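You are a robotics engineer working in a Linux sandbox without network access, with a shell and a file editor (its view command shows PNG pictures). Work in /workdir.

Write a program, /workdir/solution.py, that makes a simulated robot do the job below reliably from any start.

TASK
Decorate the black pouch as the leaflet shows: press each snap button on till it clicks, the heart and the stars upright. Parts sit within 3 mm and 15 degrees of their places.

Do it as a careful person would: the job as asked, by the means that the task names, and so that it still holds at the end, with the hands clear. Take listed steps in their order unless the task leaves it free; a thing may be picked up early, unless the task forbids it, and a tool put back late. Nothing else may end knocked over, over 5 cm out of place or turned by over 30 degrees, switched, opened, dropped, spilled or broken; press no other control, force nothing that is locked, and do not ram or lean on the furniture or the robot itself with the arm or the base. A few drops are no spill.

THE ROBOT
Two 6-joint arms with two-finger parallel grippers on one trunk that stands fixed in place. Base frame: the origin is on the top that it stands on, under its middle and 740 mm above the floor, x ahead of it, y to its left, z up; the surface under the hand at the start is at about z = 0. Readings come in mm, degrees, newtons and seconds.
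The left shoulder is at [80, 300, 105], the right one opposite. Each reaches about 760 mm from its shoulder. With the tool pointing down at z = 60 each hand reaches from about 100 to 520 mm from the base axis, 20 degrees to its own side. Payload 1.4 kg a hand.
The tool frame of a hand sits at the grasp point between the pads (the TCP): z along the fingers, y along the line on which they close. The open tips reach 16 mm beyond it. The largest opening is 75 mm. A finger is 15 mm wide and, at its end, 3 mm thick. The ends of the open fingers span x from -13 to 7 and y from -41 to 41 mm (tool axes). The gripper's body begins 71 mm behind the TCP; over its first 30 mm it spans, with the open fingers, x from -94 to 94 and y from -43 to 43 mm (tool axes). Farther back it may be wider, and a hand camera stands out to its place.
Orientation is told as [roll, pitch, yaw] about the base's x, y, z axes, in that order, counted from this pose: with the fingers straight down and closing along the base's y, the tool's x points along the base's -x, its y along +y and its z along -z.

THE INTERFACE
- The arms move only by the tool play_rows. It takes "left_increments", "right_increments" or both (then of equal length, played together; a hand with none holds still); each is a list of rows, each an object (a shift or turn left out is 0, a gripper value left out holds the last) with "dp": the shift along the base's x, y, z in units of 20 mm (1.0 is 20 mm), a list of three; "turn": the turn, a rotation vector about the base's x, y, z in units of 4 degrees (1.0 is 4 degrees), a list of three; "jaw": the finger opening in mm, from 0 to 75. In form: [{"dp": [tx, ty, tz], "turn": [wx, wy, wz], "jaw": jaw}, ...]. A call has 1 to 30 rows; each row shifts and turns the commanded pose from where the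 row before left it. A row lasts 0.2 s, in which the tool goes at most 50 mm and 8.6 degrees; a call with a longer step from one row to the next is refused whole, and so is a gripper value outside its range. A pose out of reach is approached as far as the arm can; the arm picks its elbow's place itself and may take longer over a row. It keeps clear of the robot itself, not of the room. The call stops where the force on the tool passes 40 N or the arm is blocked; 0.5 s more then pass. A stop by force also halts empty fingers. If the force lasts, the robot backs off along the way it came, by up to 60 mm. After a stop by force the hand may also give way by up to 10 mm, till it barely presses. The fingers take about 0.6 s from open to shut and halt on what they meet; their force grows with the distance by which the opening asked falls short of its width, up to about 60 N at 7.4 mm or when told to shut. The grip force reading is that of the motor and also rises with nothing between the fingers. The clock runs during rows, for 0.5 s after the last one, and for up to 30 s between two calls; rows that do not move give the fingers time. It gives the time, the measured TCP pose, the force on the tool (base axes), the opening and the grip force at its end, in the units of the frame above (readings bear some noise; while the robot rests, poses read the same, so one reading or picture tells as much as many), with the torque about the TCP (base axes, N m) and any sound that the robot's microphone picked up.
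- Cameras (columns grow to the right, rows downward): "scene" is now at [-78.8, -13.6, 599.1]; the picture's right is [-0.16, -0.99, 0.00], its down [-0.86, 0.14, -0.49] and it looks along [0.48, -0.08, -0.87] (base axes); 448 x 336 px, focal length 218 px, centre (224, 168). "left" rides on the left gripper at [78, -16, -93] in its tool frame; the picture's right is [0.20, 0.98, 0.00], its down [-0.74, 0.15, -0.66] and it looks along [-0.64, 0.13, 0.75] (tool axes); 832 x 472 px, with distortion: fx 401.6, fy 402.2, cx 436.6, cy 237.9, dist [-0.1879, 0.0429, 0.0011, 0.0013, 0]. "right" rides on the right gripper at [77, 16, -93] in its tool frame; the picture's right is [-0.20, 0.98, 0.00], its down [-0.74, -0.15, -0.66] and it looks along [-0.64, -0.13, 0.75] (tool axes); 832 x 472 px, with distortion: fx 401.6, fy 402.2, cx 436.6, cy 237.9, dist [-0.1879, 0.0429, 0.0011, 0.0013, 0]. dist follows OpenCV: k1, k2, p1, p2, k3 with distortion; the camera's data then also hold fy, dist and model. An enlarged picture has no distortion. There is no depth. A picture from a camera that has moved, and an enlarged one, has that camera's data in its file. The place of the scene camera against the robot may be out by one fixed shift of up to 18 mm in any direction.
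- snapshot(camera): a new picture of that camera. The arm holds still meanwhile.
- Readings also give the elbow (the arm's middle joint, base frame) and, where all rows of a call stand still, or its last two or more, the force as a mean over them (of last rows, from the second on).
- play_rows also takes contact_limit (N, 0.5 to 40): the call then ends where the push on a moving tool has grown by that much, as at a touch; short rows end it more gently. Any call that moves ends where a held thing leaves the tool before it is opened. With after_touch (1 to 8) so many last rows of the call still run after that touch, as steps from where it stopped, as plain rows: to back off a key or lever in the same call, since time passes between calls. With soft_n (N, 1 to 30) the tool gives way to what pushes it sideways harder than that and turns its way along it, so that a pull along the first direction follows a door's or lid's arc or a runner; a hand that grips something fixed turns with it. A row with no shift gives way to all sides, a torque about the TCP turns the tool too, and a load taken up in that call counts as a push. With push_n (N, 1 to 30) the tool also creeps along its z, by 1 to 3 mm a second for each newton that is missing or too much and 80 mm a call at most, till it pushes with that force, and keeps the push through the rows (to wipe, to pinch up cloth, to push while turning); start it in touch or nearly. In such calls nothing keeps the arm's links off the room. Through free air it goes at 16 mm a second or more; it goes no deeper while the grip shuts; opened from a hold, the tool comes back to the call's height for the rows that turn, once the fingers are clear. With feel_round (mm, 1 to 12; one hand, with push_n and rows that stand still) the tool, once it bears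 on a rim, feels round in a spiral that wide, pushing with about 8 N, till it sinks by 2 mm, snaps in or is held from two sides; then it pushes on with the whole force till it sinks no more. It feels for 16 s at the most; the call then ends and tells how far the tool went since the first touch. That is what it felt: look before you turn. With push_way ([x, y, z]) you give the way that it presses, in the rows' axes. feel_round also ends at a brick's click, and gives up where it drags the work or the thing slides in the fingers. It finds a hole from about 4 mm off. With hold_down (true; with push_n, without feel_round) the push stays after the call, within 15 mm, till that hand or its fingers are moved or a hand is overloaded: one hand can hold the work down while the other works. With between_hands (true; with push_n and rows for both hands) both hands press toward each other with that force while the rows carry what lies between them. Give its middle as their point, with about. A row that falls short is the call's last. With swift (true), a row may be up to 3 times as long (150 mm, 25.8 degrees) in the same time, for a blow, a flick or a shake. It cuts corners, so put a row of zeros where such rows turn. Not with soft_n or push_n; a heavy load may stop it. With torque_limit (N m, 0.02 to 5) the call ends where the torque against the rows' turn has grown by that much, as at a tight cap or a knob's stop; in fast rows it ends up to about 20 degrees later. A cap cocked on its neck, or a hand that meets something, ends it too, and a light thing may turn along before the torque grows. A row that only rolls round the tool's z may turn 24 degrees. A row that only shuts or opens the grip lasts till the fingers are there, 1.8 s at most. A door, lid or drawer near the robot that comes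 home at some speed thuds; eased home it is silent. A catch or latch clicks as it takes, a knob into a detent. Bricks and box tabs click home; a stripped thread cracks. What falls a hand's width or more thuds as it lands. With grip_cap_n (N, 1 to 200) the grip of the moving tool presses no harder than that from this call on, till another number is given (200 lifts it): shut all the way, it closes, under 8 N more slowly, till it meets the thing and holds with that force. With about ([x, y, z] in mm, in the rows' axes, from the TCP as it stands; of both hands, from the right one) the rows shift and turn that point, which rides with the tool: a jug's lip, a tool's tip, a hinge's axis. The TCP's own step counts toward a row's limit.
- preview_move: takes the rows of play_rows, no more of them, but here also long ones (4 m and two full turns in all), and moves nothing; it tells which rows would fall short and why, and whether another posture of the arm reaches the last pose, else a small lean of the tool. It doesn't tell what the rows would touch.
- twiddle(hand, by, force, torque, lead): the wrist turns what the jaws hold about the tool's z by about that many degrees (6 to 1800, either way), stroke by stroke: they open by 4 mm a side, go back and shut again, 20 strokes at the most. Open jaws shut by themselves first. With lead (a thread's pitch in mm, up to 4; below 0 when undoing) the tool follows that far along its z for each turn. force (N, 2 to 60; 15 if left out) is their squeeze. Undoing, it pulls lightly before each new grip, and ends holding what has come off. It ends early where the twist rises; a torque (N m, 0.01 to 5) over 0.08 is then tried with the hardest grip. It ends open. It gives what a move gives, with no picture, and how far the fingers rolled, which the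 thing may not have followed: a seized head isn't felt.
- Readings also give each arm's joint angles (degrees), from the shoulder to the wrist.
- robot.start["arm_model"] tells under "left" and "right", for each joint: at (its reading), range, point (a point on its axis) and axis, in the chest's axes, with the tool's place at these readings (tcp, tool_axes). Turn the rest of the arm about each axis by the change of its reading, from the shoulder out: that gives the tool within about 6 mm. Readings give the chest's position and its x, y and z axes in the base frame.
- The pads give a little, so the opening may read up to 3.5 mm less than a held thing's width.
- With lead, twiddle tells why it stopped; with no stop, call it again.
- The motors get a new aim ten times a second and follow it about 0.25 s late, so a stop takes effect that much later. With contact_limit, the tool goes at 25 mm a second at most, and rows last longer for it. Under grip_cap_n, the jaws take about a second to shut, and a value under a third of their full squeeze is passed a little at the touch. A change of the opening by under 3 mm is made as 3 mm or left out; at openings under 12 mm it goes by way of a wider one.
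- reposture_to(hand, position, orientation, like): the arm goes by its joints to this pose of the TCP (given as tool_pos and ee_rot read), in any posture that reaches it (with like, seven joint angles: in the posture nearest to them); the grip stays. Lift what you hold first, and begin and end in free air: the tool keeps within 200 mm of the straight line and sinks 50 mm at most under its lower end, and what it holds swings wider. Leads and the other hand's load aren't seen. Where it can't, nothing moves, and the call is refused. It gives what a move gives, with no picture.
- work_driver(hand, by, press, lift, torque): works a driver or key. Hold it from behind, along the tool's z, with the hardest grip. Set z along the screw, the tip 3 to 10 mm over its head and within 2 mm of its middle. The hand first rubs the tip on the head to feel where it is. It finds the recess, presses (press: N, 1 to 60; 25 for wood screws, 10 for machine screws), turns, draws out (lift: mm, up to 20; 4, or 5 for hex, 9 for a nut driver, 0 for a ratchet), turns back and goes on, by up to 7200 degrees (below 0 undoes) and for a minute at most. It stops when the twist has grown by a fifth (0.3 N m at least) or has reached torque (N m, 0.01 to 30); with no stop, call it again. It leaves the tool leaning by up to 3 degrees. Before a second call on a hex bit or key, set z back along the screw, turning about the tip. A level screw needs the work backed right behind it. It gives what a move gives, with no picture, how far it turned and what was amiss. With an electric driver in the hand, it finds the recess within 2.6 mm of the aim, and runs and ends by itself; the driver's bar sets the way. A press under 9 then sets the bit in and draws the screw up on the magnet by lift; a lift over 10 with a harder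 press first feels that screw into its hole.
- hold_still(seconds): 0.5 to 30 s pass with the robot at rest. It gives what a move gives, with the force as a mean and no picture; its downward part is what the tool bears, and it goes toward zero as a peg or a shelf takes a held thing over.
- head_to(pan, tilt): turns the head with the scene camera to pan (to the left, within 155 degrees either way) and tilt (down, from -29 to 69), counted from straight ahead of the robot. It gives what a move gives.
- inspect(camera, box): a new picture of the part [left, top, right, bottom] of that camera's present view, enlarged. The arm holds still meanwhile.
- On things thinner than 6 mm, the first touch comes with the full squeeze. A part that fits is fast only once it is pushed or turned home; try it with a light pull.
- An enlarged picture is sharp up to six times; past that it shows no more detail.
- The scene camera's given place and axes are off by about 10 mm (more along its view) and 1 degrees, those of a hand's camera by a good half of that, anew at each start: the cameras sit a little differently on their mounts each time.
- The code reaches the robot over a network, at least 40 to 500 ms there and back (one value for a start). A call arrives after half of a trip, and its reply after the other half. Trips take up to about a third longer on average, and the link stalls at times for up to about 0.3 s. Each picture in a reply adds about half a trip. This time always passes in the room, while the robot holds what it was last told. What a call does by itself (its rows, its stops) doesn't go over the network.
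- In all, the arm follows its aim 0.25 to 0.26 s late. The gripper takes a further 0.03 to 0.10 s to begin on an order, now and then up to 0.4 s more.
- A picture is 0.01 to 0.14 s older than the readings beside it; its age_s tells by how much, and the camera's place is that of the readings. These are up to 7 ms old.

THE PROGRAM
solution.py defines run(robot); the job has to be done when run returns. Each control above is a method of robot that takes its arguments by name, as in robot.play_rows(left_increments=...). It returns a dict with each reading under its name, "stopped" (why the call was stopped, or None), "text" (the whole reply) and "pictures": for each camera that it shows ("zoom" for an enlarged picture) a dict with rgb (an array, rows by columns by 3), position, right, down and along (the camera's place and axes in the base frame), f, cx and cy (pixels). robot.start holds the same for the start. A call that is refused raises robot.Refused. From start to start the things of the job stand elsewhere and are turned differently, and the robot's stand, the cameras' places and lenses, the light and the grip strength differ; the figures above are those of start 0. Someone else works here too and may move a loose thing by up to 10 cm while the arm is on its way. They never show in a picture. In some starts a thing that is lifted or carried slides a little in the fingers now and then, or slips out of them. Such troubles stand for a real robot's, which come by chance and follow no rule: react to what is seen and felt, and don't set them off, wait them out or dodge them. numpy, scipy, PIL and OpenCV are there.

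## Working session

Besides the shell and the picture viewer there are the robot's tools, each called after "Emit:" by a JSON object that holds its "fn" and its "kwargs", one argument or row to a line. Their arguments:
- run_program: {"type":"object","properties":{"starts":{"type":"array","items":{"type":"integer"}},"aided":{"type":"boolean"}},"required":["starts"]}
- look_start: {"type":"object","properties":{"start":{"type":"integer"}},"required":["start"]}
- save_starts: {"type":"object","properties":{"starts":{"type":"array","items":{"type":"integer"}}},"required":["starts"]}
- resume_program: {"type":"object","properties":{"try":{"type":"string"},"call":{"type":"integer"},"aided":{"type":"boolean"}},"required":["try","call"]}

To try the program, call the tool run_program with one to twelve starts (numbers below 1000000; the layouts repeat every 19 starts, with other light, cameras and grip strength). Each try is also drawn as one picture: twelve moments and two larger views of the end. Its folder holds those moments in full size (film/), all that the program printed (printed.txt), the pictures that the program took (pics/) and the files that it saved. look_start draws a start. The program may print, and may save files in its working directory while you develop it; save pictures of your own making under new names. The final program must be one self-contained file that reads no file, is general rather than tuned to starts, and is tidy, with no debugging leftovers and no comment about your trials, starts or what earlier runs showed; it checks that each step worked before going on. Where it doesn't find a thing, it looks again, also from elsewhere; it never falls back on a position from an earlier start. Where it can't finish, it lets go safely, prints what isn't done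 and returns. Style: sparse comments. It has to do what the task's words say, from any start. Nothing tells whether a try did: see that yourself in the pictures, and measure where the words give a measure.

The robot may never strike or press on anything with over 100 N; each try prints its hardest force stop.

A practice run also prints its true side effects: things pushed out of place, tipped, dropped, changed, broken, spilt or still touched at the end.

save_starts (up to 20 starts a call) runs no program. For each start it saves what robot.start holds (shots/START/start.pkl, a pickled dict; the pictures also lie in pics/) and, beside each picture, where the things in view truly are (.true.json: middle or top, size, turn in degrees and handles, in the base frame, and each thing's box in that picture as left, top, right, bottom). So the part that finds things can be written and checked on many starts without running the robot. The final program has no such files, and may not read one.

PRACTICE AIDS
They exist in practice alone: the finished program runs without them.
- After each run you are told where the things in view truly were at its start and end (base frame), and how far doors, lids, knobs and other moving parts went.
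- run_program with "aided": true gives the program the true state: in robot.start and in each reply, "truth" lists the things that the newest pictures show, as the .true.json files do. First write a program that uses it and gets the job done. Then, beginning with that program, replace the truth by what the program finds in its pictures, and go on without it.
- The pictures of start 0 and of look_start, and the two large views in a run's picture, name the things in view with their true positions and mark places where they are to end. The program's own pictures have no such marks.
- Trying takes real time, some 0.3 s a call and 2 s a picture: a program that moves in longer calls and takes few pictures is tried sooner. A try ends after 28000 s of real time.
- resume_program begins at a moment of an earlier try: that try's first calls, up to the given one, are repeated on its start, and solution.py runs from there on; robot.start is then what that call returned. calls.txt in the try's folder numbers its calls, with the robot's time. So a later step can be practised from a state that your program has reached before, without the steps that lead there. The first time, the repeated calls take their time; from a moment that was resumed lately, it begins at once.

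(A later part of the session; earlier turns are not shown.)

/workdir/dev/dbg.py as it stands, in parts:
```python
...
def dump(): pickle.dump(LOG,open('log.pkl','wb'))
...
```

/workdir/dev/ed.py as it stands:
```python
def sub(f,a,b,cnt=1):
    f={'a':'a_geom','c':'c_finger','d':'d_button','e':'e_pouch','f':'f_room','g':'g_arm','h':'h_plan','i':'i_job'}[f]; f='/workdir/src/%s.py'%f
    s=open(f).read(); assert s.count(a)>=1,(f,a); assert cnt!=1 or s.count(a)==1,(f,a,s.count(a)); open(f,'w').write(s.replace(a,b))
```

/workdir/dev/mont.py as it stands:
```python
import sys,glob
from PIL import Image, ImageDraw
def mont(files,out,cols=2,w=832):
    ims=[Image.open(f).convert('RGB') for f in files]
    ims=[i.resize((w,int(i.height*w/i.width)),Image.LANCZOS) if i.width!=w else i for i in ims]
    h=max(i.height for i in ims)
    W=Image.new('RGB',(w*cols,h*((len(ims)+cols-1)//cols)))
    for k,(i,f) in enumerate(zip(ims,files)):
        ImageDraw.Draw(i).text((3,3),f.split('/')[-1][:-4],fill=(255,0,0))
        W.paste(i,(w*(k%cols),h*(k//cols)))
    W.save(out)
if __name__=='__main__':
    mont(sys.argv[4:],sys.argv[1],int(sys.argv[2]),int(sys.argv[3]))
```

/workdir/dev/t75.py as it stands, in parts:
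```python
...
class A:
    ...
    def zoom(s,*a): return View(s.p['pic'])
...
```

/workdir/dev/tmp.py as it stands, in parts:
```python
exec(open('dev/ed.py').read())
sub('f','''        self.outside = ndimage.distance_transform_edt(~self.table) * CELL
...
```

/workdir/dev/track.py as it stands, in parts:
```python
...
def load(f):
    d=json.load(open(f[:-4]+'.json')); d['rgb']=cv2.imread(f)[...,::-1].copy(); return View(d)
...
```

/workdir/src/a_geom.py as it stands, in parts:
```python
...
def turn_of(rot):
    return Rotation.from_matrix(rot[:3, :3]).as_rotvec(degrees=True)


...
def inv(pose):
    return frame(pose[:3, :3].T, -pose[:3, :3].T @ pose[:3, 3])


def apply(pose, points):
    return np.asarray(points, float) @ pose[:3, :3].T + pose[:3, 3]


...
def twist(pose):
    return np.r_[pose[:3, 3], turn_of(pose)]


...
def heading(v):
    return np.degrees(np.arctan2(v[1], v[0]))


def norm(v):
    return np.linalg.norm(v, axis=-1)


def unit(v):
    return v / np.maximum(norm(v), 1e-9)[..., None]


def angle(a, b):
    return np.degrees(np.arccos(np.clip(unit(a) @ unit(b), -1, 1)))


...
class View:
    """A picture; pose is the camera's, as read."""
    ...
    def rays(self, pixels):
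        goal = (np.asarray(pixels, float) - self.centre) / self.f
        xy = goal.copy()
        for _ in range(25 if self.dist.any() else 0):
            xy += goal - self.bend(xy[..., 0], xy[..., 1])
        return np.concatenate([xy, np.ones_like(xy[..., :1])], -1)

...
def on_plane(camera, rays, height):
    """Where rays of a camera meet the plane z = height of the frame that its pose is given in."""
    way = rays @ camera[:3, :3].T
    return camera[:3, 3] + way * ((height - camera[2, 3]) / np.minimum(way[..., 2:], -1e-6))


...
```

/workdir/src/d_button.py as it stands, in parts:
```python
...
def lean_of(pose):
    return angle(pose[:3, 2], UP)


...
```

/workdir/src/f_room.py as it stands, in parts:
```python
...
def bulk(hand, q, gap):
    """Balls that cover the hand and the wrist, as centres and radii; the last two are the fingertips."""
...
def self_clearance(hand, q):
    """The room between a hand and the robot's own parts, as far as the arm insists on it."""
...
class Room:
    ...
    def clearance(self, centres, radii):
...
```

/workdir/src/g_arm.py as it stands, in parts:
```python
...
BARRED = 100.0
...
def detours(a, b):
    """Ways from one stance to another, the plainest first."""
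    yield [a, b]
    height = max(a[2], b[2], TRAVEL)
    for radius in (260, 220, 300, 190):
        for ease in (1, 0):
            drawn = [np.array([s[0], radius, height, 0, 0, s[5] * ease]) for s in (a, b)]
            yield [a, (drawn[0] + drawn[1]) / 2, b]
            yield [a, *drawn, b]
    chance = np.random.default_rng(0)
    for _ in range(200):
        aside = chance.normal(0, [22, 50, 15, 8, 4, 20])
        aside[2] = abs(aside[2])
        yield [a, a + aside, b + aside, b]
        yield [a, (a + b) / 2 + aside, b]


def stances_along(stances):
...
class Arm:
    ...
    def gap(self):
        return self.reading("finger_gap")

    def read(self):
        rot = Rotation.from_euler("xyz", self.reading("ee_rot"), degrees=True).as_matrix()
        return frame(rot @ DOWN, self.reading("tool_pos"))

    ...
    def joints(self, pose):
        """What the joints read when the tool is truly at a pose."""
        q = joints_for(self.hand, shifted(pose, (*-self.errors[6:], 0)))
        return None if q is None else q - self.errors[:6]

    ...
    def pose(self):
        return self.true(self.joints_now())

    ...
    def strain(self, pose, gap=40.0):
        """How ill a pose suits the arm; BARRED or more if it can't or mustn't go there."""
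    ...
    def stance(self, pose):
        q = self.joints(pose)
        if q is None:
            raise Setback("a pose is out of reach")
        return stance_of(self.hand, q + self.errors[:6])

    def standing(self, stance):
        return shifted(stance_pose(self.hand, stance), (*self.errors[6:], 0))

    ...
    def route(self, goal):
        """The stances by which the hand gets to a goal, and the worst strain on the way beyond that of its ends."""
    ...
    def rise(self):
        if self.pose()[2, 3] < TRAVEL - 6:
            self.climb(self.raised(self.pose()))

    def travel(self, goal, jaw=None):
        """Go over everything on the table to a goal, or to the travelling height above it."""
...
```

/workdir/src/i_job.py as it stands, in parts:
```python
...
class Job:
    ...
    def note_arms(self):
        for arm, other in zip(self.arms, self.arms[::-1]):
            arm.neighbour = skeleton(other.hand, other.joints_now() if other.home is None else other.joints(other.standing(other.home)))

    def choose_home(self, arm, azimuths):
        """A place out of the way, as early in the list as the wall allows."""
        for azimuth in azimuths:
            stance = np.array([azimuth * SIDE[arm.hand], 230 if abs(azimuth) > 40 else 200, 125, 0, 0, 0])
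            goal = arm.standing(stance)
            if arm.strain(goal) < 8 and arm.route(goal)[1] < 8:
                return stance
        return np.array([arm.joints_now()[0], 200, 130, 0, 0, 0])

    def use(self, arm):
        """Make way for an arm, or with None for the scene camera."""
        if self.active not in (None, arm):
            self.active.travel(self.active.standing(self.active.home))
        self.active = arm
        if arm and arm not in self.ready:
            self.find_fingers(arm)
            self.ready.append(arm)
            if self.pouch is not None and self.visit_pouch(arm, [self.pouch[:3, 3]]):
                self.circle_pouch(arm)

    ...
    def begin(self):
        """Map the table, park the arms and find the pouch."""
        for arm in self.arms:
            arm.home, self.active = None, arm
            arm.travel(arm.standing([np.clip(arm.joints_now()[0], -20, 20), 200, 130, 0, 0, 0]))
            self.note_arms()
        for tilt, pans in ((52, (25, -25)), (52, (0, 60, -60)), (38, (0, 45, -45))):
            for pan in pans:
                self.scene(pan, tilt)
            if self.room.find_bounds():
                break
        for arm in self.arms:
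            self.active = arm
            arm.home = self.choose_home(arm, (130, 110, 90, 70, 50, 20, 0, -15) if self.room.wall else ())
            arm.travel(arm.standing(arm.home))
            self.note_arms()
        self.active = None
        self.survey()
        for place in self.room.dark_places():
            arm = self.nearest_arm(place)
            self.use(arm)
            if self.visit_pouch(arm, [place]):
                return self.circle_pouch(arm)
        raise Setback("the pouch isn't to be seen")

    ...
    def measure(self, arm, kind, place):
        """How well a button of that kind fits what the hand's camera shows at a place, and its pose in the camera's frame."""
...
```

View /workdir/runs/042_start112/film.png

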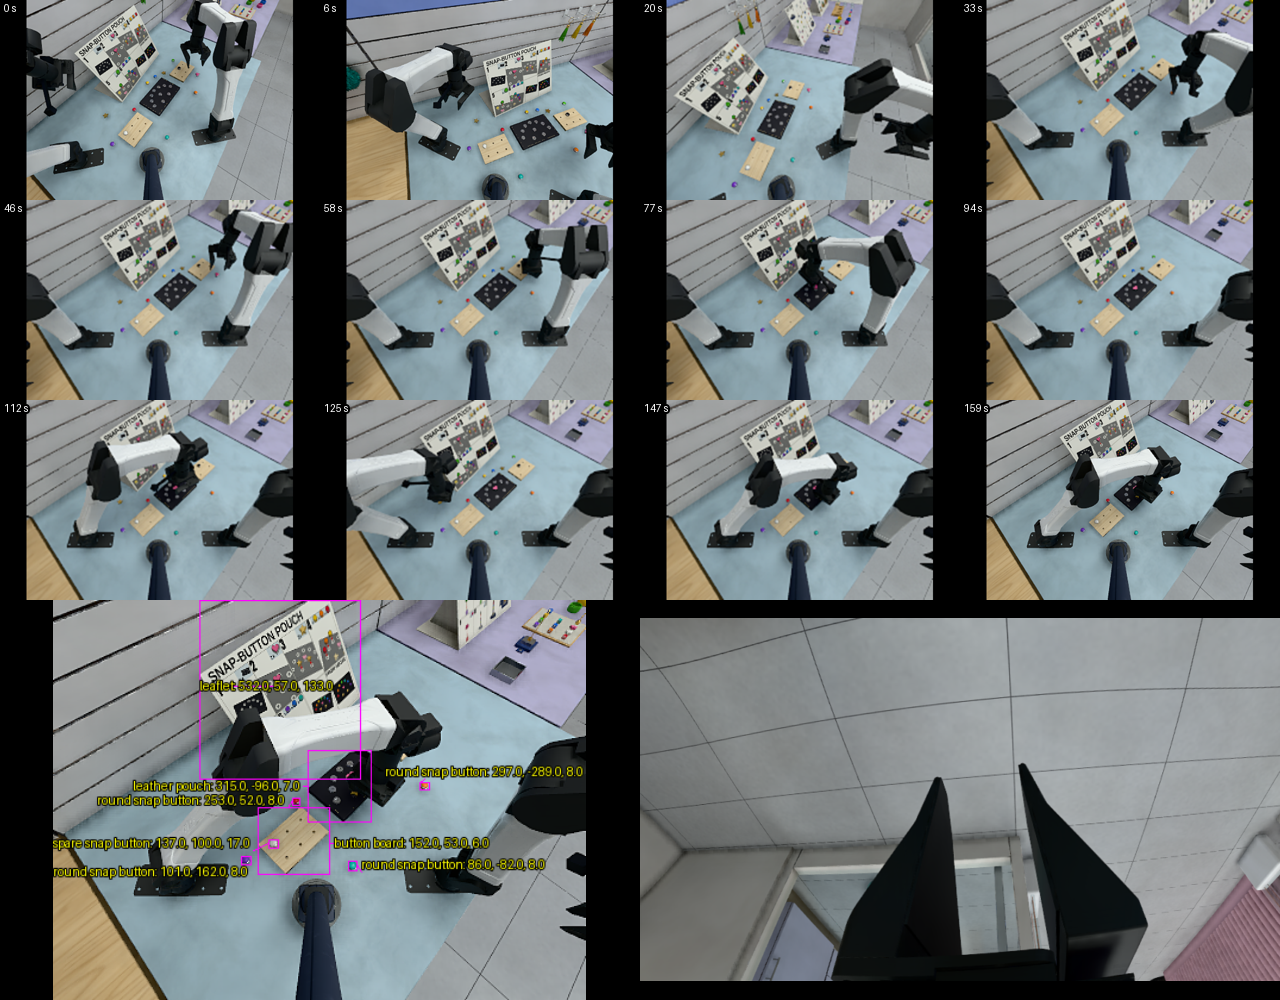

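Emit:
{"fn": "run_program", "kwargs": {
  "starts": [112,114],
  "aided": true
}}

```text
start 112: the program ran to its end; ended at 202 s after 126 calls; force stops 0; side effects: none; picture: runs/043_start112/film.png
truly, at the start (base frame, mm): leather pouch middle [315.0, -95.0, 7.0], turned -45.0 degrees; round snap button middle [86.0, -82.0, 8.0], turned 136.0 degrees; star snap button middle [247.0, 193.0, 6.0], turned -81.0 degrees; round snap button middle [253.0, 52.0, 8.0], turned 67.0 degrees; round snap button middle [101.0, 162.0, 8.0], turned -99.0 degrees; round snap button middle [410.0, -38.0, 8.0], turned -108.0 degrees; round snap button middle [297.0, -289.0, 8.0], turned 73.0 degrees; round snap button middle [448.0, -89.0, 8.0], turned 19.0 degrees; heart snap button middle [419.0, -343.0, 7.0], turned -4.0 degrees; star snap button middle [467.0, -146.0, 6.0], turned -156.0 degrees; round snap button middle [559.0, -224.0, 8.0], turned -28.0 degrees; button board middle [463.0, -258.0, 6.0], turned -45.0 degrees; spare snap button middle [479.0, -242.0, 17.0], turned -45.0 degrees; spare snap button middle [137.0, 100.0, 17.0], turned -45.0 degrees; button board middle [152.0, 53.0, 6.0], turned -45.0 degrees; leaflet middle [532.0, 57.0, 133.0], turned -38.0 degrees
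truly, at the end (base frame, mm): leather pouch middle [315.0, -96.0, 7.0], turned -45.0 degrees; round snap button middle [86.0, -82.0, 8.0], turned 136.0 degrees; star snap button middle [270.0, -99.0, 21.0], turned 26.0 degrees; round snap button middle [253.0, 52.0, 8.0], turned 67.0 degrees; round snap button middle [101.0, 162.0, 8.0], turned -99.0 degrees; round snap button middle [410.0, -38.0, 8.0], turned -108.0 degrees; round snap button middle [297.0, -289.0, 8.0], turned 73.0 degrees; round snap button middle [448.0, -89.0, 8.0], turned 19.0 degrees; heart snap button middle [317.0, -94.0, 22.0], turned -45.0 degrees; star snap button middle [467.0, -146.0, 6.0], turned -156.0 degrees; button board middle [152.0, 53.0, 6.0], turned -45.0 degrees; spare snap button middle [137.0, 100.0, 17.0], turned -45.0 degrees; leaflet middle [532.0, 57.0, 133.0], turned -38.0 degrees; button board middle [463.0, -258.0, 6.0], turned -45.0 degrees
Setback: there is no clear way for the left arm.
Setback: there is no clear way for the left arm.
Setback: there is no clear way for the left arm.
Setback: there is no clear way for the left arm.
Setback: there is no clear way for the left arm.
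Setback: there is no clear way for the left arm.
Setback: there is no clear way for the left arm.
Setback: there is no clear way for the left arm.
Setback: there is no clear way for the left arm.
Setback: there is no clear way for the left arm.
Setback: there is no clear way for the left arm.
Setback: there is no clear way for the left arm.
Stopped: there is no clear way for the left arm.
Setback: there is no clear way for the left arm.
Setback: there is no clear way for the left arm.
Setback: there is no clear way for the left arm.
Setback: there is no clear way for the left arm.
Setback: there is no clear way for the left arm.
Setback: there is no clear way for the left arm.
Setback: there is no clear way for the left arm.
Setback: there is no clear way for the left arm.
Setback: there is no clear way for the left arm.
Setback: there is no clear way for the left arm.
Setback: there is no clear way for the left arm.
Setback: there is no clear way for the left arm.
Not done: the star button is not on.
Not done: the red button is not on.
Not done: the orange button is not on.
Not done: the yellow button is not on.
Not done: the green button is not on.
Not done: the teal button is not on.
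Not done: the blue button is not on.
Not done: the purple button is not on.
setbacks [(2, 'there is no clear way for the left arm'), (2, 'there is no clear way for the left arm'), (2, 'there is no clear way for the left arm'), (2, 'there is no clear way for the left arm'), (2, 'there is no clear way for the left arm'), (2, 'there is no clear way for the left arm'), (2, 'there is no clear way for the left arm'), (2, 'there is no clear way for the left arm'), (2, 'there is no clear way for the left arm'), (2, 'there is no clear way for the left arm'), (2, 'there is no clear way for the left arm'), (2, 'there is no clear way for the left arm')]

start 114: the program ran to its end; ended at 603 s after 391 calls; force stops 0; side effects: none; picture: runs/043_start114/film.png
truly, at the start (base frame, mm): leather pouch middle [305.0, -140.0, 7.0], turned -90.0 degrees; round snap button middle [158.0, -61.0, 8.0], turned -96.0 degrees; round snap button middle [361.0, 221.0, 8.0], turned -23.0 degrees; round snap button middle [132.0, 99.0, 8.0], turned -82.0 degrees; round snap button middle [391.0, -320.0, 8.0], turned -21.0 degrees; round snap button middle [301.0, -464.0, 8.0], turned 30.0 degrees; heart snap button middle [422.0, -219.0, 7.0], turned 46.0 degrees; star snap button middle [434.0, -395.0, 6.0], turned 123.0 degrees; round snap button middle [191.0, -157.0, 8.0], turned 96.0 degrees; spare snap button middle [318.0, -360.0, 17.0], turned -90.0 degrees; button board middle [295.0, -360.0, 6.0], turned -90.0 degrees; leaflet middle [584.0, -135.0, 133.0], turned -91.0 degrees; button board middle [295.0, 80.0, 6.0], turned -90.0 degrees; suede tassel middle [649.0, -470.0, 305.0], turned -96.0 degrees; suede tassel middle [649.0, -560.0, 305.0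], turned -91.0 degrees; pompom keyring middle [649.0, 560.0, 309.0], turned -84.0 degrees
truly, at the end (base frame, mm): leather pouch middle [307.0, -140.0, 7.0], turned -91.0 degrees; star snap button middle [273.0, -110.0, 21.0], turned -18.0 degrees; round snap button middle [291.0, -215.0, 23.0], turned -25.0 degrees; round snap button middle [321.0, -200.0, 23.0], turned 82.0 degrees; heart snap button middle [309.0, -140.0, 22.0], turned -91.0 degrees; star snap button middle [273.0, -167.0, 21.0], turned -91.0 degrees; button board middle [295.0, -360.0, 6.0], turned -90.0 degrees
All ten buttons snapped in.
setbacks []
```

```bash
cd /workdir; cat > /tmp/s.py <<'EOF'
arm=st['travel']['self']; goal=st['travel']['goal']; room=arm.room
np.set_printoptions(precision=1,suppress=True,linewidth=200)
print('errors',arm.errors,'home',arm.home,'now',arm.stance(arm.pose()))
print('leaflet',twist(room.leaflet),'wall',room.wall[0],room.wall[1],heading(room.wall[0]))
print('strain now',arm.strain(arm.pose(),arm.gap()),'goal',arm.strain(goal,arm.gap()))
for az in range(-70,140,10):
    row=[]
    for rad in (150,170,190,210,230,260):
        p=arm.standing([az,rad,125,0,0,0]); q=arm.joints(p)
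        c,r=bulk(arm.hand,q+arm.errors[:6],arm.gap()); c[:,:2]+=arm.errors[6:]
        row.append('%4.0f/%4.0f/%3.0f'%(arm.strain(p,arm.gap()),room.clearance(c,r),self_clearance(arm.hand,q)))
    print(az,' '.join(row))
pickle=__import__('pickle'); pickle.dump((room.leaflet,room.wall),open('/tmp/room.pkl','wb'))
EOF
python dev/replay.py runs/043_start112 /tmp/s.py "no clear way" 2>&1 | tail -30
```

```text
124 ['init', 'travel', 'use', 'examine', 'locate', 'fetch', 'do_step', '<lambda>', 'insist', 'decorate', 'run', '<module>']
errors [ -0.3   0.7  -1.    0.2   3.7  -3.  -21.5  -1. ] home [130 230 125   0   0   0] now [-56.  453.4  67.8  -0.9  11.5 -94.5]
leaflet [450.9 -12.    0.    0.    0.   52.5] wall [0.7 0.7 0. ] 534.9614687039528 45.5
strain now 0.05840809396658912 goal 0.0
-70   17/ 175/  8    5/ 165/ 16    0/ 156/ 24    0/ 150/ 34    0/ 146/ 44    0/ 143/ 58
-60   17/ 149/  8    5/ 143/ 16    0/ 137/ 24    0/ 125/ 34    0/ 116/ 44    0/ 106/ 58
-50   17/ 125/  8    5/ 113/ 16    0/ 104/ 24    0/  97/ 34    0/  93/ 44    0/  74/ 58
-40   17/ 109/  8    5/  92/ 16    0/  76/ 24    0/  63/ 34    0/  52/ 44    0/  46/ 58
-30   17/  87/  8    5/  72/ 16    0/  58/ 24    0/  45/ 34    1/  25/ 44  104/   0/ 58
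-20   17/  76/  8    5/  57/ 16    0/  39/ 24    2/  21/ 34    9/   6/ 44  109/  -5/ 58
-10   17/  81/  8    5/  64/ 16    0/  49/ 24    0/  36/ 34    0/  28/ 44    9/   6/ 58
0   17/  99/  8    5/  85/ 16    0/  71/ 24    0/  57/ 34    0/  43/ 44    2/  22/ 58
10   17/  75/  8    5/  59/ 16    0/  43/ 24    1/  26/ 34    6/  10/ 44  118/ -14/ 58
20   17/  57/  8    5/  39/ 16    2/  21/ 24  101/   3/ 34  119/ -15/ 44  146/ -42/ 58
30   17/  44/  8    6/  25/ 16    9/   6/ 24  118/ -14/ 34  137/ -33/ 44  166/ -62/ 58
40   17/  38/  8    8/  18/ 16  106/  -2/ 24  126/ -22/ 34  146/ -42/ 44  176/ -72/ 58
50   17/  37/  8    8/  17/ 16  107/  -3/ 24  126/ -22/ 34  146/ -42/ 44  176/ -72/ 58
60   17/  43/  8    6/  24/ 16   10/   5/ 24  119/ -15/ 34  138/ -34/ 44  167/ -63/ 58
70   17/  55/  8    5/  37/ 16    3/  19/ 24  103/   1/ 34  121/ -17/ 44  149/ -45/ 58
80   17/  73/  8    5/  57/ 16    0/  40/ 24    1/  24/ 34    8/   7/ 44  121/ -17/ 58
90   17/  96/  8    5/  82/ 16    0/  68/ 24    0/  54/ 34    0/  39/ 44    3/  18/ 58
100   17/ 124/  8    5/ 112/ 16    0/ 101/ 24    0/  89/ 34    0/  77/ 44    0/  60/ 58
110   17/ 155/  8    5/ 147/ 16    0/ 138/ 24    0/ 129/ 34    0/ 121/ 44    0/ 108/ 58
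120   17/ 187/  8    5/ 182/ 16    0/ 177/ 24    0/ 171/ 34    0/ 166/ 44    0/ 158/ 58
130   17/ 207/  8    5/ 205/ 16    0/ 203/ 24    0/ 201/ 34    0/ 200/ 44    0/ 197/ 58
setbacks []
```

```bash
cd /workdir; cat > /tmp/p.py <<'EOF'
exec(open('dev/ed.py').read())
sub('g',"(260, 220, 300, 190):","(260, 220, 300, 190, 172, 155):")
sub('g',"""        yield [a, (a + b) / 2 + aside, b]
""","""        yield [a, (a + b) / 2 + aside, b]
        yield [a, *([s[0], 180, height, 0, 0, 0] + aside * [0, 0.5, 3, 2, 2, 3] for s in (a, b)), b]
""")
sub('i',"""        if self.active not in (None, arm):
            self.active.travel(self.active.standing(self.active.home))
""","""        if self.active not in (None, arm):
            self.park(self.active)
""")
sub('i',"""    def choose_home(self, arm, azimuths):
        \"\"\"A place out of the way, as early in the list as the wall allows.\"\"\"
        for azimuth in azimuths:
""","""    def choose_home(self, arm):
        \"\"\"A place as far out of the way as the wall allows.\"\"\"
        for azimuth in (130, 110, 90, 70, 50, 20, 0, -15) if self.room.wall else ():
""")
sub('i',"""    def use(self, arm):
""","""    def park(self, arm):
        arm.rise()
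        if arm.home is None or arm.route(arm.standing(arm.home))[1] >= BARRED:
            arm.home = self.choose_home(arm)
        arm.travel(arm.standing(arm.home))
        self.note_arms()

    def use(self, arm):
""")
sub('i',"""            arm.home = self.choose_home(arm, (130, 110, 90, 70, 50, 20, 0, -15) if self.room.wall else ())
            arm.travel(arm.standing(arm.home))
            self.note_arms()
""","""            self.park(arm)
""")
EOF
python /tmp/p.py
cat > dev/zs.py <<'EOF'
"python dev/zs.py RUN [a b size] -> /tmp/z.png, the zoom pictures"
import glob,cv2,sys,numpy as np
num=lambda f:int(f.split('/')[-1].split('_')[0])
a,b,S=[int(x) for x in sys.argv[2:5]] if len(sys.argv)>2 else (0,9999,84)
fs=[f for f in sorted(glob.glob(sys.argv[1]+'/pics/*zoom.png'),key=num) if a<=num(f)<=b]
ims=[]; C=1400//S
for f in fs:
    im=cv2.imread(f); h,w=im.shape[:2]; im=cv2.resize(im[:,(w-h)//2:(w+h)//2],(S,S),interpolation=cv2.INTER_AREA); cv2.putText(im,str(num(f)),(1,10),0,.35,(0,0,255),1); ims.append(im)
while len(ims)%C: ims.append(ims[0]*0)
cv2.imwrite('/tmp/z.png',np.vstack([np.hstack(ims[k:k+C]) for k in range(0,len(ims),C)]))
EOF
python dev/zs.py runs/042_start114 30 999 116
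```

```text
(no output)
```

View /tmp/z.png

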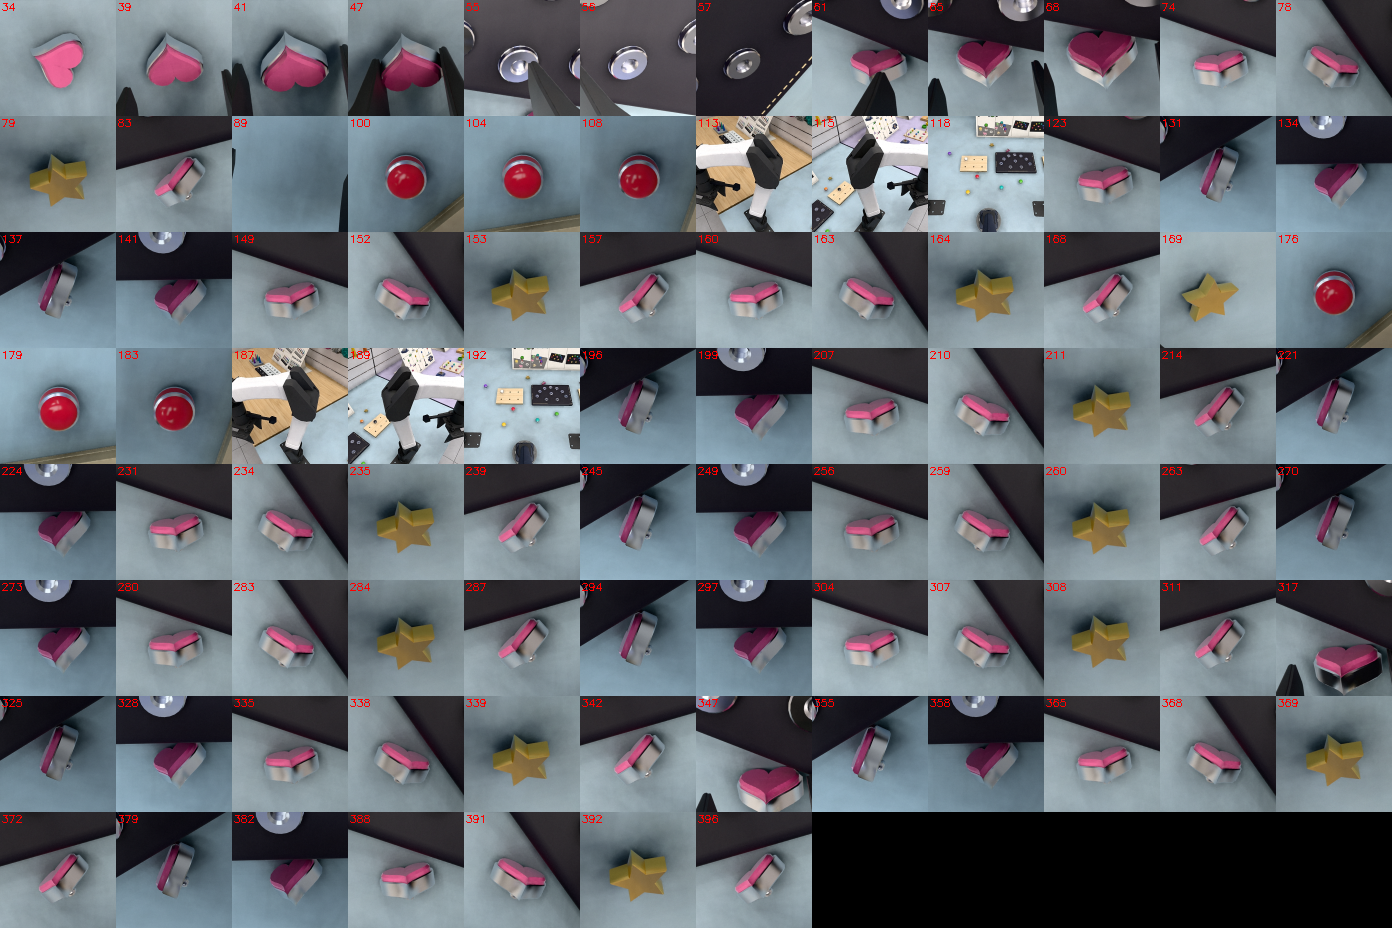

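```bash
cd /workdir
cat > dev/t90.py <<'EOF'
"slides in the fingers between the hold check after the lift and the next one"
exec(open('dev/lib.py').read())
import glob
for run in sorted(sum((glob.glob('runs/%s*'%p) for p in sys.argv[1:]),[])):
    try: L=pickle.load(open(run+'/log.pkl','rb'))
    except Exception: continue
    last=None; out=[]; carry=0; state=0
    for name,k,r in L[1:]:
        if name=='note:shut': carry+=1; state=1
        elif name=='note:fit' and state:
            p=inv(k['fingers'][0])@k['pose']
            if state==1: last=p; state=2
            else:
                d=apply(p,(0,0,7.5))-apply(last,(0,0,7.5)); t=norm(turn_of(p@inv(last))) if k['kind'] in('heart','star') else angle(p[:3,2],last[:3,2])
                if norm(d)>2.5 or t>9: out.append((carry,k['kind'],d.round(1).tolist(),round(t),round(k['q'],2)))
                state=0
        elif not name.startswith('note') and 'left the tool' in str(r.get('stopped')): out.append((carry,'OUT')); state=0
    if out: print(run[5:],out)
EOF
python dev/t90.py 03[0-7] 043 02 2>&1 | cut -c1-260 | tail -50
```

```text
022_start7 [(4, 'star', [1.6, 0.1, -2.2], 1, np.float64(0.84)), (12, 'blue', [1.6, 0.6, -2.7], 2, np.float64(1.0))]
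028_start15 [(3, 'star', [5.3, -1.7, -7.1], 10, np.float64(0.88)), (8, 'yellow', [1.8, -0.7, -2.8], 3, np.float64(0.97))]
028_start16 [(9, 'teal', [-3.0, -1.5, 6.2], 6, np.float64(0.89))]
028_start21 [(1, 'heart', [-3.0, 1.7, 2.6], 21, np.float64(0.82))]
028_start25 [(1, 'OUT')]
028_start26 [(5, 'star', [-1.4, 3.8, 1.3], 5, np.float64(0.59))]
028_start31 [(11, 'purple', [1.8, -0.7, -2.9], 1, np.float64(0.94))]
028_start34 [(2, 'star', [2.1, -1.0, -3.3], 11, np.float64(0.9)), (11, 'blue', [1.4, 0.5, -2.1], 1, np.float64(0.95))]
028_start35 [(9, 'teal', [1.7, 0.5, -2.6], 0, np.float64(0.86))]
028_start6 [(1, 'heart', [-2.0, -0.7, 2.5], 2, np.float64(0.84))]
029_start20 [(9, 'blue', [1.9, 1.0, -3.3], 3, np.float64(0.96))]
029_start22 [(4, 'star', [-1.1, 0.5, 2.1], 16, np.float64(0.94))]
029_start25 [(2, 'OUT')]
029_start26 [(11, 'blue', [2.5, -1.1, -4.6], 5, np.float64(0.97))]
029_start29 [(1, 'heart', [-1.6, -1.1, 2.5], 7, np.float64(0.82)), (8, 'teal', [1.6, 0.7, -3.0], 2, np.float64(0.91)), (10, 'purple', [3.8, -1.2, -6.6], 4, np.float64(0.85))]
029_start6 [(8, 'green', [-0.1, 0.1, -0.3], 11, np.float64(0.96))]
029_start7 [(4, 'star', [-1.9, 2.3, 5.8], 3, np.float64(0.83))]
030_start0 [(1, 'heart', [-4.6, 0.3, 19.8], 148, np.float64(0.67)), (2, 'heart', [4.9, -2.2, -8.7], 16, np.float64(0.46)), (3, 'heart', [-0.2, -1.1, 7.8], 15, np.float64(0.39)), (4, 'OUT'), (6, 'star', [8.1, 0.3, 28.3], 178, np.float64(1.0)), (9, 'red', [-0.2,
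030_start1 [(1, 'heart', [-9.9, 1.8, 21.4], 179, np.float64(1.0)), (5, 'star', [-6.4, -3.4, -10.3], 3, np.float64(0.98)), (6, 'star', [-7.4, 0.1, 18.6], 106, np.float64(1.0)), (9, 'teal', [-0.1, 0.4, 21.8], 18, np.float64(1.0)), (10, 'teal', [1.2, -1.2, 20.2],
030_start11 [(1, 'heart', [1.7, -0.9, 23.0], 2, np.float64(0.91)), (3, 'star', [0.6, -1.8, 22.5], 75, np.float64(1.0)), (5, 'red', [1.8, -0.6, 19.9], 19, np.float64(1.0)), (7, 'teal', [1.8, -0.2, 19.4], 52, np.float64(1.0)), (10, 'blue', [-0.7, -0.5, 25.1], 11
030_start13 [(1, 'heart', [-15.9, 2.3, 20.2], 178, np.float64(1.0)), (2, 'heart', [1.5, 0.5, -2.1], 1, np.float64(0.94)), (3, 'heart', [-3.1, 2.2, 18.3], 3, np.float64(0.93)), (4, 'star', [9.7, -0.7, 22.5], 176, np.float64(1.0)), (6, 'star', [-2.0, -0.4, 2.2],
030_start2 [(1, 'heart', [-1.8, 0.4, 2.0], 6, np.float64(0.89)), (10, 'teal', [1.4, -0.4, -2.5], 1, np.float64(0.99)), (11, 'teal', [-1.3, 0.6, 2.5], 3, np.float64(0.91))]
030_start3 [(1, 'star', [-8.5, -0.5, 17.3], 35, np.float64(1.0)), (2, 'star', [1.8, -1.5, 22.0], 72, np.float64(1.0)), (4, 'red', [0.2, -2.0, 22.4], 3, np.float64(1.0)), (7, 'blue', [1.2, -0.2, 21.2], 27, np.float64(1.0)), (8, 'blue', [-0.5, 0.1, 18.1], 26, np
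030_start7 [(1, 'heart', [3.2, 3.1, 15.0], 146, np.float64(0.84)), (4, 'star', [-4.6, -0.5, 23.1], 34, np.float64(1.0)), (6, 'red', [2.1, -1.5, 21.2], 0, np.float64(1.0)), (9, 'teal', [1.8, 0.2, 19.3], 2, np.float64(1.0))]
030_start9 [(1, 'heart', [1.3, -1.3, 20.3], 2, np.float64(0.91)), (3, 'star', [3.9, 4.8, 20.6], 174, np.float64(1.0)), (12, 'red', [4.0, 0.7, 19.4], 1, np.float64(1.0)), (14, 'teal', [1.7, -1.9, 21.3], 9, np.float64(1.0))]
034_start0 [(1, 'star', [-7.7, 1.1, 21.2], 34, np.float64(0.93)), (2, 'star', [11.7, 1.4, 20.7], 154, np.float64(0.93)), (7, 'red', [-0.2, 1.6, 22.3], 9, np.float64(1.0)), (9, 'teal', [3.0, 0.2, 18.0], 1, np.float64(1.0)), (11, 'blue', [2.0, 0.6, 20.6], 4, np.
034_start1 [(1, 'heart', [5.1, 2.2, 22.5], 155, np.float64(0.74)), (2, 'star', [5.2, -2.5, 15.4], 174, np.float64(0.92)), (3, 'star', [-3.4, 1.9, -19.9], 2, np.float64(1.0)), (4, 'star', [-7.5, 1.7, -13.1], 2, np.float64(1.0)), (5, 'star', [-7.9, -2.8, -17.3],
034_start13 [(1, 'star', [-10.3, -0.2, 17.7], 36, np.float64(1.0)), (2, 'star', [-0.3, 2.5, 24.0], 73, np.float64(1.0)), (4, 'red', [1.0, 1.3, 16.8], 1, np.float64(1.0)), (6, 'teal', [-1.7, 0.6, 20.2], 4, np.float64(1.0)), (8, 'blue', [3.9, -0.3, 19.0], 19, np
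034_start16 [(1, 'heart', [-6.6, -2.7, 21.2], 160, np.float64(1.0)), (2, 'heart', [2.8, -0.3, -3.5], 8, np.float64(0.68)), (3, 'heart', [1.5, -0.1, -2.4], 2, np.float64(0.89)), (5, 'star', [7.2, -0.4, 17.5], 51, np.float64(0.98)), (7, 'red', [-0.5, 1.4, 22.2],
034_start25 [(1, 'heart', [-5.2, -1.2, 16.2], 37, np.float64(0.97)), (4, 'star', [2.6, 0.7, 23.3], 156, np.float64(0.95)), (5, 'star', [-1.3, -2.6, -15.0], 1, np.float64(0.89)), (6, 'star', [-4.5, -1.8, -17.0], 1, np.float64(0.97)), (7, 'star', [-2.0, -1.0, -1
034_start3 [(1, 'heart', [-28.9, -6.0, 72.2], 132, np.float64(0.67)), (2, 'heart', [-1.0, 6.4, -12.5], 5, np.float64(0.96)), (3, 'heart', [-0.6, -0.4, 0.7], 12, np.float64(0.87)), (7, 'star', [1.3, -1.5, 21.8], 145, np.float64(1.0)), (9, 'red', [0.6, -3.6, 19.
034_start7 [(1, 'heart', [9.2, 1.5, 25.3], 167, np.float64(1.0)), (2, 'heart', [-0.9, -0.8, 4.2], 17, np.float64(0.63)), (3, 'star', [-11.4, -2.4, 34.5], 38, np.float64(0.45)), (6, 'red', [-1.1, 1.3, 32.5], 142, np.float64(1.0)), (10, 'teal', [2.2, -1.7, 18.6]
034_start9 [(1, 'heart', [-6.2, 3.1, 20.5], 86, np.float64(0.88)), (4, 'star', [7.3, 1.1, 20.7], 148, np.float64(0.91)), (5, 'star', [-4.9, -1.7, -15.1], 2, np.float64(1.0)), (6, 'star', [-5.1, -1.2, -18.5], 1, np.float64(1.0)), (10, 'red', [3.4, -2.3, 18.7], 
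035_start26 [(13, 'blue', [2.7, -1.0, -5.0], 4, np.float64(1.0))]
035_start39 [(2, 'star', [-7.1, -1.1, -5.1], 12, np.float64(0.98)), (11, 'blue', [1.6, 0.8, -3.0], 2, np.float64(0.97))]
035_start41 [(1, 'heart', [-1.6, -0.3, 2.1], 2, np.float64(0.87)), (9, 'blue', [-1.5, 0.7, 3.3], 4, np.float64(0.97))]
035_start42 [(9, 'blue', [1.3, -0.6, -2.1], 1, np.float64(0.94))]
035_start44 [(9, 'teal', [1.5, -0.5, -2.4], 2, np.float64(0.95))]
035_start7 [(4, 'star', [-3.9, 0.9, 4.1], 3, np.float64(1.0)), (13, 'blue', [1.1, -0.9, -2.1], 4, np.float64(0.94)), (14, 'blue', [1.5, -0.5, -2.4], 2, np.float64(1.0))]
036_start48 [(8, 'green', [1.6, 0.8, -2.7], 3, np.float64(0.92)), (9, 'teal', [1.3, 0.6, -2.2], 2, np.float64(0.93)), (10, 'blue', [1.4, 0.6, -2.3], 2, np.float64(0.97))]
036_start51 [(10, 'blue', [1.6, 0.5, -2.7], 1, np.float64(0.99)), (11, 'purple', [1.6, 0.6, -3.1], 3, np.float64(0.96))]
036_start52 [(8, 'teal', [1.8, 0.5, -3.2], 3, np.float64(0.89))]
036_start53 [(3, 'star', [3.8, 0.1, -4.4], 11, np.float64(0.82))]
036_start54 [(6, 'orange', [-1.4, -0.5, 2.6], 2, np.float64(0.94)), (9, 'teal', [-1.8, -1.4, 4.0], 6, np.float64(0.9)), (11, 'purple', [1.3, 0.5, -2.2], 2, np.float64(1.0))]
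036_start55 [(6, 'yellow', [1.5, 0.7, -2.2], 2, np.float64(0.91)), (7, 'green', [-1.3, -0.6, 2.6], 3, np.float64(0.92)), (10, 'purple', [-1.2, -0.6, 2.6], 3, np.float64(0.92))]
037_start56 [(3, 'star', [0.2, -0.9, 0.6], 11, np.float64(0.56)), (7, 'yellow', [-2.6, -1.2, 4.5], 4, np.float64(0.92))]
037_start57 [(9, 'blue', [2.1, -0.7, -3.3], 6, np.float64(0.91))]
037_start64 [(12, 'blue', [1.5, -0.6, -2.5], 1, np.float64(0.93))]
037_start66 [(9, 'blue', [1.4, 0.6, -2.4], 2, np.float64(0.99))]
037_start67 [(9, 'blue', [1.4, 0.6, -2.4], 2, np.float64(0.97)), (10, 'purple', [1.2, -0.5, -2.1], 2, np.float64(0.86))]
```

```bash
cd /workdir
cat dev/e15.py; echo ------; cat dev/e16.py; echo -----; cat dev/lib.py | head -40
cat > dev/t91.py <<'EOF'
exec(open('dev/lib.py').read())
import json,glob
def load(f):
    d=json.load(open(f[:-4]+'.json')); d['rgb']=cv2.imread(f)[...,::-1].copy(); return View(d)
class A: pass
for n in (61,74,78,83,123,131,134,149,152,157):
    v=load('runs/042_start114/pics/%03d_zoom.png'%n)
    arm=A(); arm.camera=lambda:v.pose; arm.zoom=lambda *a:v; arm.balance=np.ones(3); arm.hand='right'
    job=A(); job.floor_at=lambda p:0.0
    place=on_plane(v.pose,v.rays(v.size/2),10)
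    q,p=Job.measure(job,arm,'heart',place)
    if p is None: print(n,None); continue
    b=v.pose@p; print(n,round(q,2),apply(b,(0,0,8)).round(),'lean',round(lean_of(b)),'face',round(heading(b[:3,2])),'y_up',b[2,1].round(2),'facing',unit(inv(p)[:3,3]-[0,0,8])[2].round(2))
EOF
python dev/t91.py
```

```text
TROUBLES=(Exception,)
_run=run
def run(robot):
    robot=Spy(robot)
    seed=int(abs(robot.start['left_tool_pos'][2])*10+abs(robot.start['right_tool_pos'][0])*10); rng=np.random.default_rng(seed)
    done=set(); cur=[0]; armed=[None]
    _take,_play=Job.take,Arm.play
    def take(s,arm,kind,*a):
        _take(s,arm,kind,*a)
        if cur[0] not in done: armed[0]=kind
    def play(arm,rows,**o):
        if armed[0] and arm.width and not o and len(rows)>=6 and arm.pose()[2,3]>45:
            done.add(cur[0]); k=int(rng.integers(0,min(len(rows),27)-2)); rows=[dict(r) for r in rows[:k+3]]; rows[k]['jaw']=arm.gap()+6
            note('drop',kind=armed[0]); armed[0]=None
            try: _play(arm,rows+[{}])
            except Setback: pass
            raise Setback('dropped on purpose')
        return _play(arm,rows,**o)
    def decorate(s):
        s.insist(s.begin,0)
        for step in (0,1,2,3):
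            cur[0]=step; s.start_step()
            try: s.insist(lambda: s.do_step(step),step)
            except Setback as e:
                print('GAVE UP',step,str(e)[-60:])
                if s.holder(): s.put_away(s.holder(),STEPS[step][0])
        print('seated',list(s.seated))
    Job.take,Arm.play,Job.decorate=take,play,decorate
    Job.finish=lambda s:None
    try: _run(robot)
    finally: dump()
------
TROUBLES=(Exception,)
_run=run
def run(robot):
    robot=Spy(robot)
    seed=int(abs(robot.start['left_tool_pos'][2])*10+abs(robot.start['right_tool_pos'][0])*10); rng=np.random.default_rng(seed)
    left=[0]
    _take=Job.take
    def take(s,arm,kind,button,*a):
        _take(s,arm,kind,button,*a)
        if left[0] and lean_of(button)<35:
            left[0]-=1; note('snapped',step=-1)
            spots=[p for p in s.bare_spots(arm) if 200<norm(p-foot(arm.hand))<400 and p[0]>150 and s.room.clearance(p[None]+20*UP,10)>90] or s.bare_spots(arm)
            for i in rng.permutation(len(spots)):
                p=spots[i]; goal=frame(rz(heading(p-foot(arm.hand))+rng.uniform(-40,40))@ry(rng.uniform(-25,25))@DOWN,p+66*UP)
                if arm.strain(goal)<10: break
            arm.travel(goal); note('drop',kind=kind); d=[*rng.uniform(-.5,.5,2),0]
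            try: arm.play([{'dp':d},{'jaw':arm.gap()+6,'dp':d},{'dp':d},{'dp':d},{},{},{},{},{}])
            except Setback: pass
            s.start_step()
            raise Setback('dropped on purpose')
    def decorate(s):
        s.insist(s.begin,0)
        for step,left[0] in ((0,3),):
            s.start_step()
            for again in (1,):
                try: s.insist(lambda: s.do_step(step),step)
                except Setback as e:
                    print('GAVE UP',step,str(e)[-60:])
        print('seated',list(s.seated))
    Job.take,Job.decorate=take,decorate
    Job.finish=lambda s:None
    try: _run(robot)
    finally: dump()
-----
import pickle,glob,sys,time,json
for f in sorted(glob.glob('src/[a-w]_*.py')): exec(open(f).read())
np.set_printoptions(precision=2, suppress=True, linewidth=200)
def read_pose(r,h): return frame(Rotation.from_euler('xyz',r[h+'_ee_rot'],degrees=True).as_matrix()@DOWN,r[h+'_tool_pos'])
def notes(run,tag):
    L=pickle.load(open(run+'/log.pkl','rb')); pics=[]
    for n,k,r in L:
        if r.get('pictures') and n!='start': pics.append(list(r['pictures'].values())[0])
        if n=='note:'+tag: yield k,pics[-3:]
def overlay(v,pts,size=320,centre=None,half=None,text=''):
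    px=v.project(pts); c=(px.max(0)+px.min(0))/2 if centre is None else centre; half=half or np.ptp(px,axis=0).max()*.65
    s=size/2/half; M=np.array([[s,0,size/2-s*c[0]],[0,s,size/2-s*c[1]]])
    im=cv2.warpAffine(v.rgb[...,::-1].astype(np.uint8),M,(size,size),flags=cv2.INTER_LINEAR)
    for a in px*s+M[:,2]: cv2.circle(im,tuple((a*16).round().astype(int).tolist()),14,(0,255,0) if 'star' in text or 'red' in text or 'heart' in text else (0,0,255),-1,cv2.LINE_AA,4)
    cv2.putText(im,text,(2,12),0,.42,(255,255,255),3); cv2.putText(im,text,(2,12),0,.42,(0,0,0),1); return im
def sheet(ims,cols,out='pics/a.png'):
    ims=list(ims)+[np.zeros_like(ims[0])]*(-len(ims)%cols)
    cv2.imwrite(out,np.vstack([np.hstack(ims[i:i+cols]) for i in range(0,len(ims),cols)]))
def truth_of(s):
    "all things known for a layout, from the saved starts and survey runs"
    out=[]
    def add(ts):
        for t in ts:
            if not any(o['name']==t['name'] and norm(np.array(o['centre'])-t['centre'])<8 for o in out): out.append(t)
    for f in glob.glob(f'shots/{s%19}/pics/*.true.json'): add(json.load(open(f))['things'])
    for f in glob.glob(f'runs/01[789]_start{s%19}/log.pkl'):
        for n,k,r in pickle.load(open(f,'rb')): add(r.get('truth') or [])
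    return out
def calls(run):
    "yield (n, name, args, reply, last picture)"
    L=pickle.load(open(run+'/log.pkl','rb')); n=0; pic=None
    for name,k,r in L[1:]:
        if not name.startswith('note'):
            n+=1
            if r.get('pictures'): pic=list(r['pictures'].values())[0]
        yield n,name,k,r,picTraceback (most recent call last):
  File "/workdir/dev/t91.py", line 11, in <module>
    q,p=Job.measure(job,arm,'heart',place)
        ~~~~~~~~~~~^^^^^^^^^^^^^^^^^^^^^^^
  File "<string>", line 245, in measure
NameError: name 'note' is not defined. Did you mean: 'notes'?
```

```bash
cd /workdir; sed -i 's/^class A: pass/class A: pass\nnote=lambda *a,**k:None/' dev/t91.py; python dev/t91.py; python dev/mont.py /tmp/m.png 3 460 runs/042_start114/pics/{061,074,083,131,134,068}_zoom.png
```

```text
61 0.91 [380. -97.  14.] lean 99 face -151 y_up -0.99 facing 0.47
74 0.86 [384. -98.  12.] lean 99 face -152 y_up -0.99 facing 0.32
78 0.82 [380. -96.  13.] lean 99 face -152 y_up -0.99 facing 0.28
83 0.66 [ 390. -105.  -10.] lean 68 face 36 y_up -0.79 facing 0.08
123 0.88 [383. -97.  12.] lean 99 face -152 y_up -0.99 facing 0.35
131 0.79 [ 375. -106.    9.] lean 79 face 34 y_up 0.43 facing 0.01
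134 0.81 [ 384. -107.   14.] lean 97 face -149 y_up -0.99 facing 0.49
149 0.82 [384. -97.  11.] lean 99 face -152 y_up -0.99 facing 0.3
152 0.82 [380. -97.  13.] lean 99 face -152 y_up -0.99 facing 0.27
157 0.69 [376. -97.   9.] lean 74 face 35 y_up 0.59 facing 0.01
```

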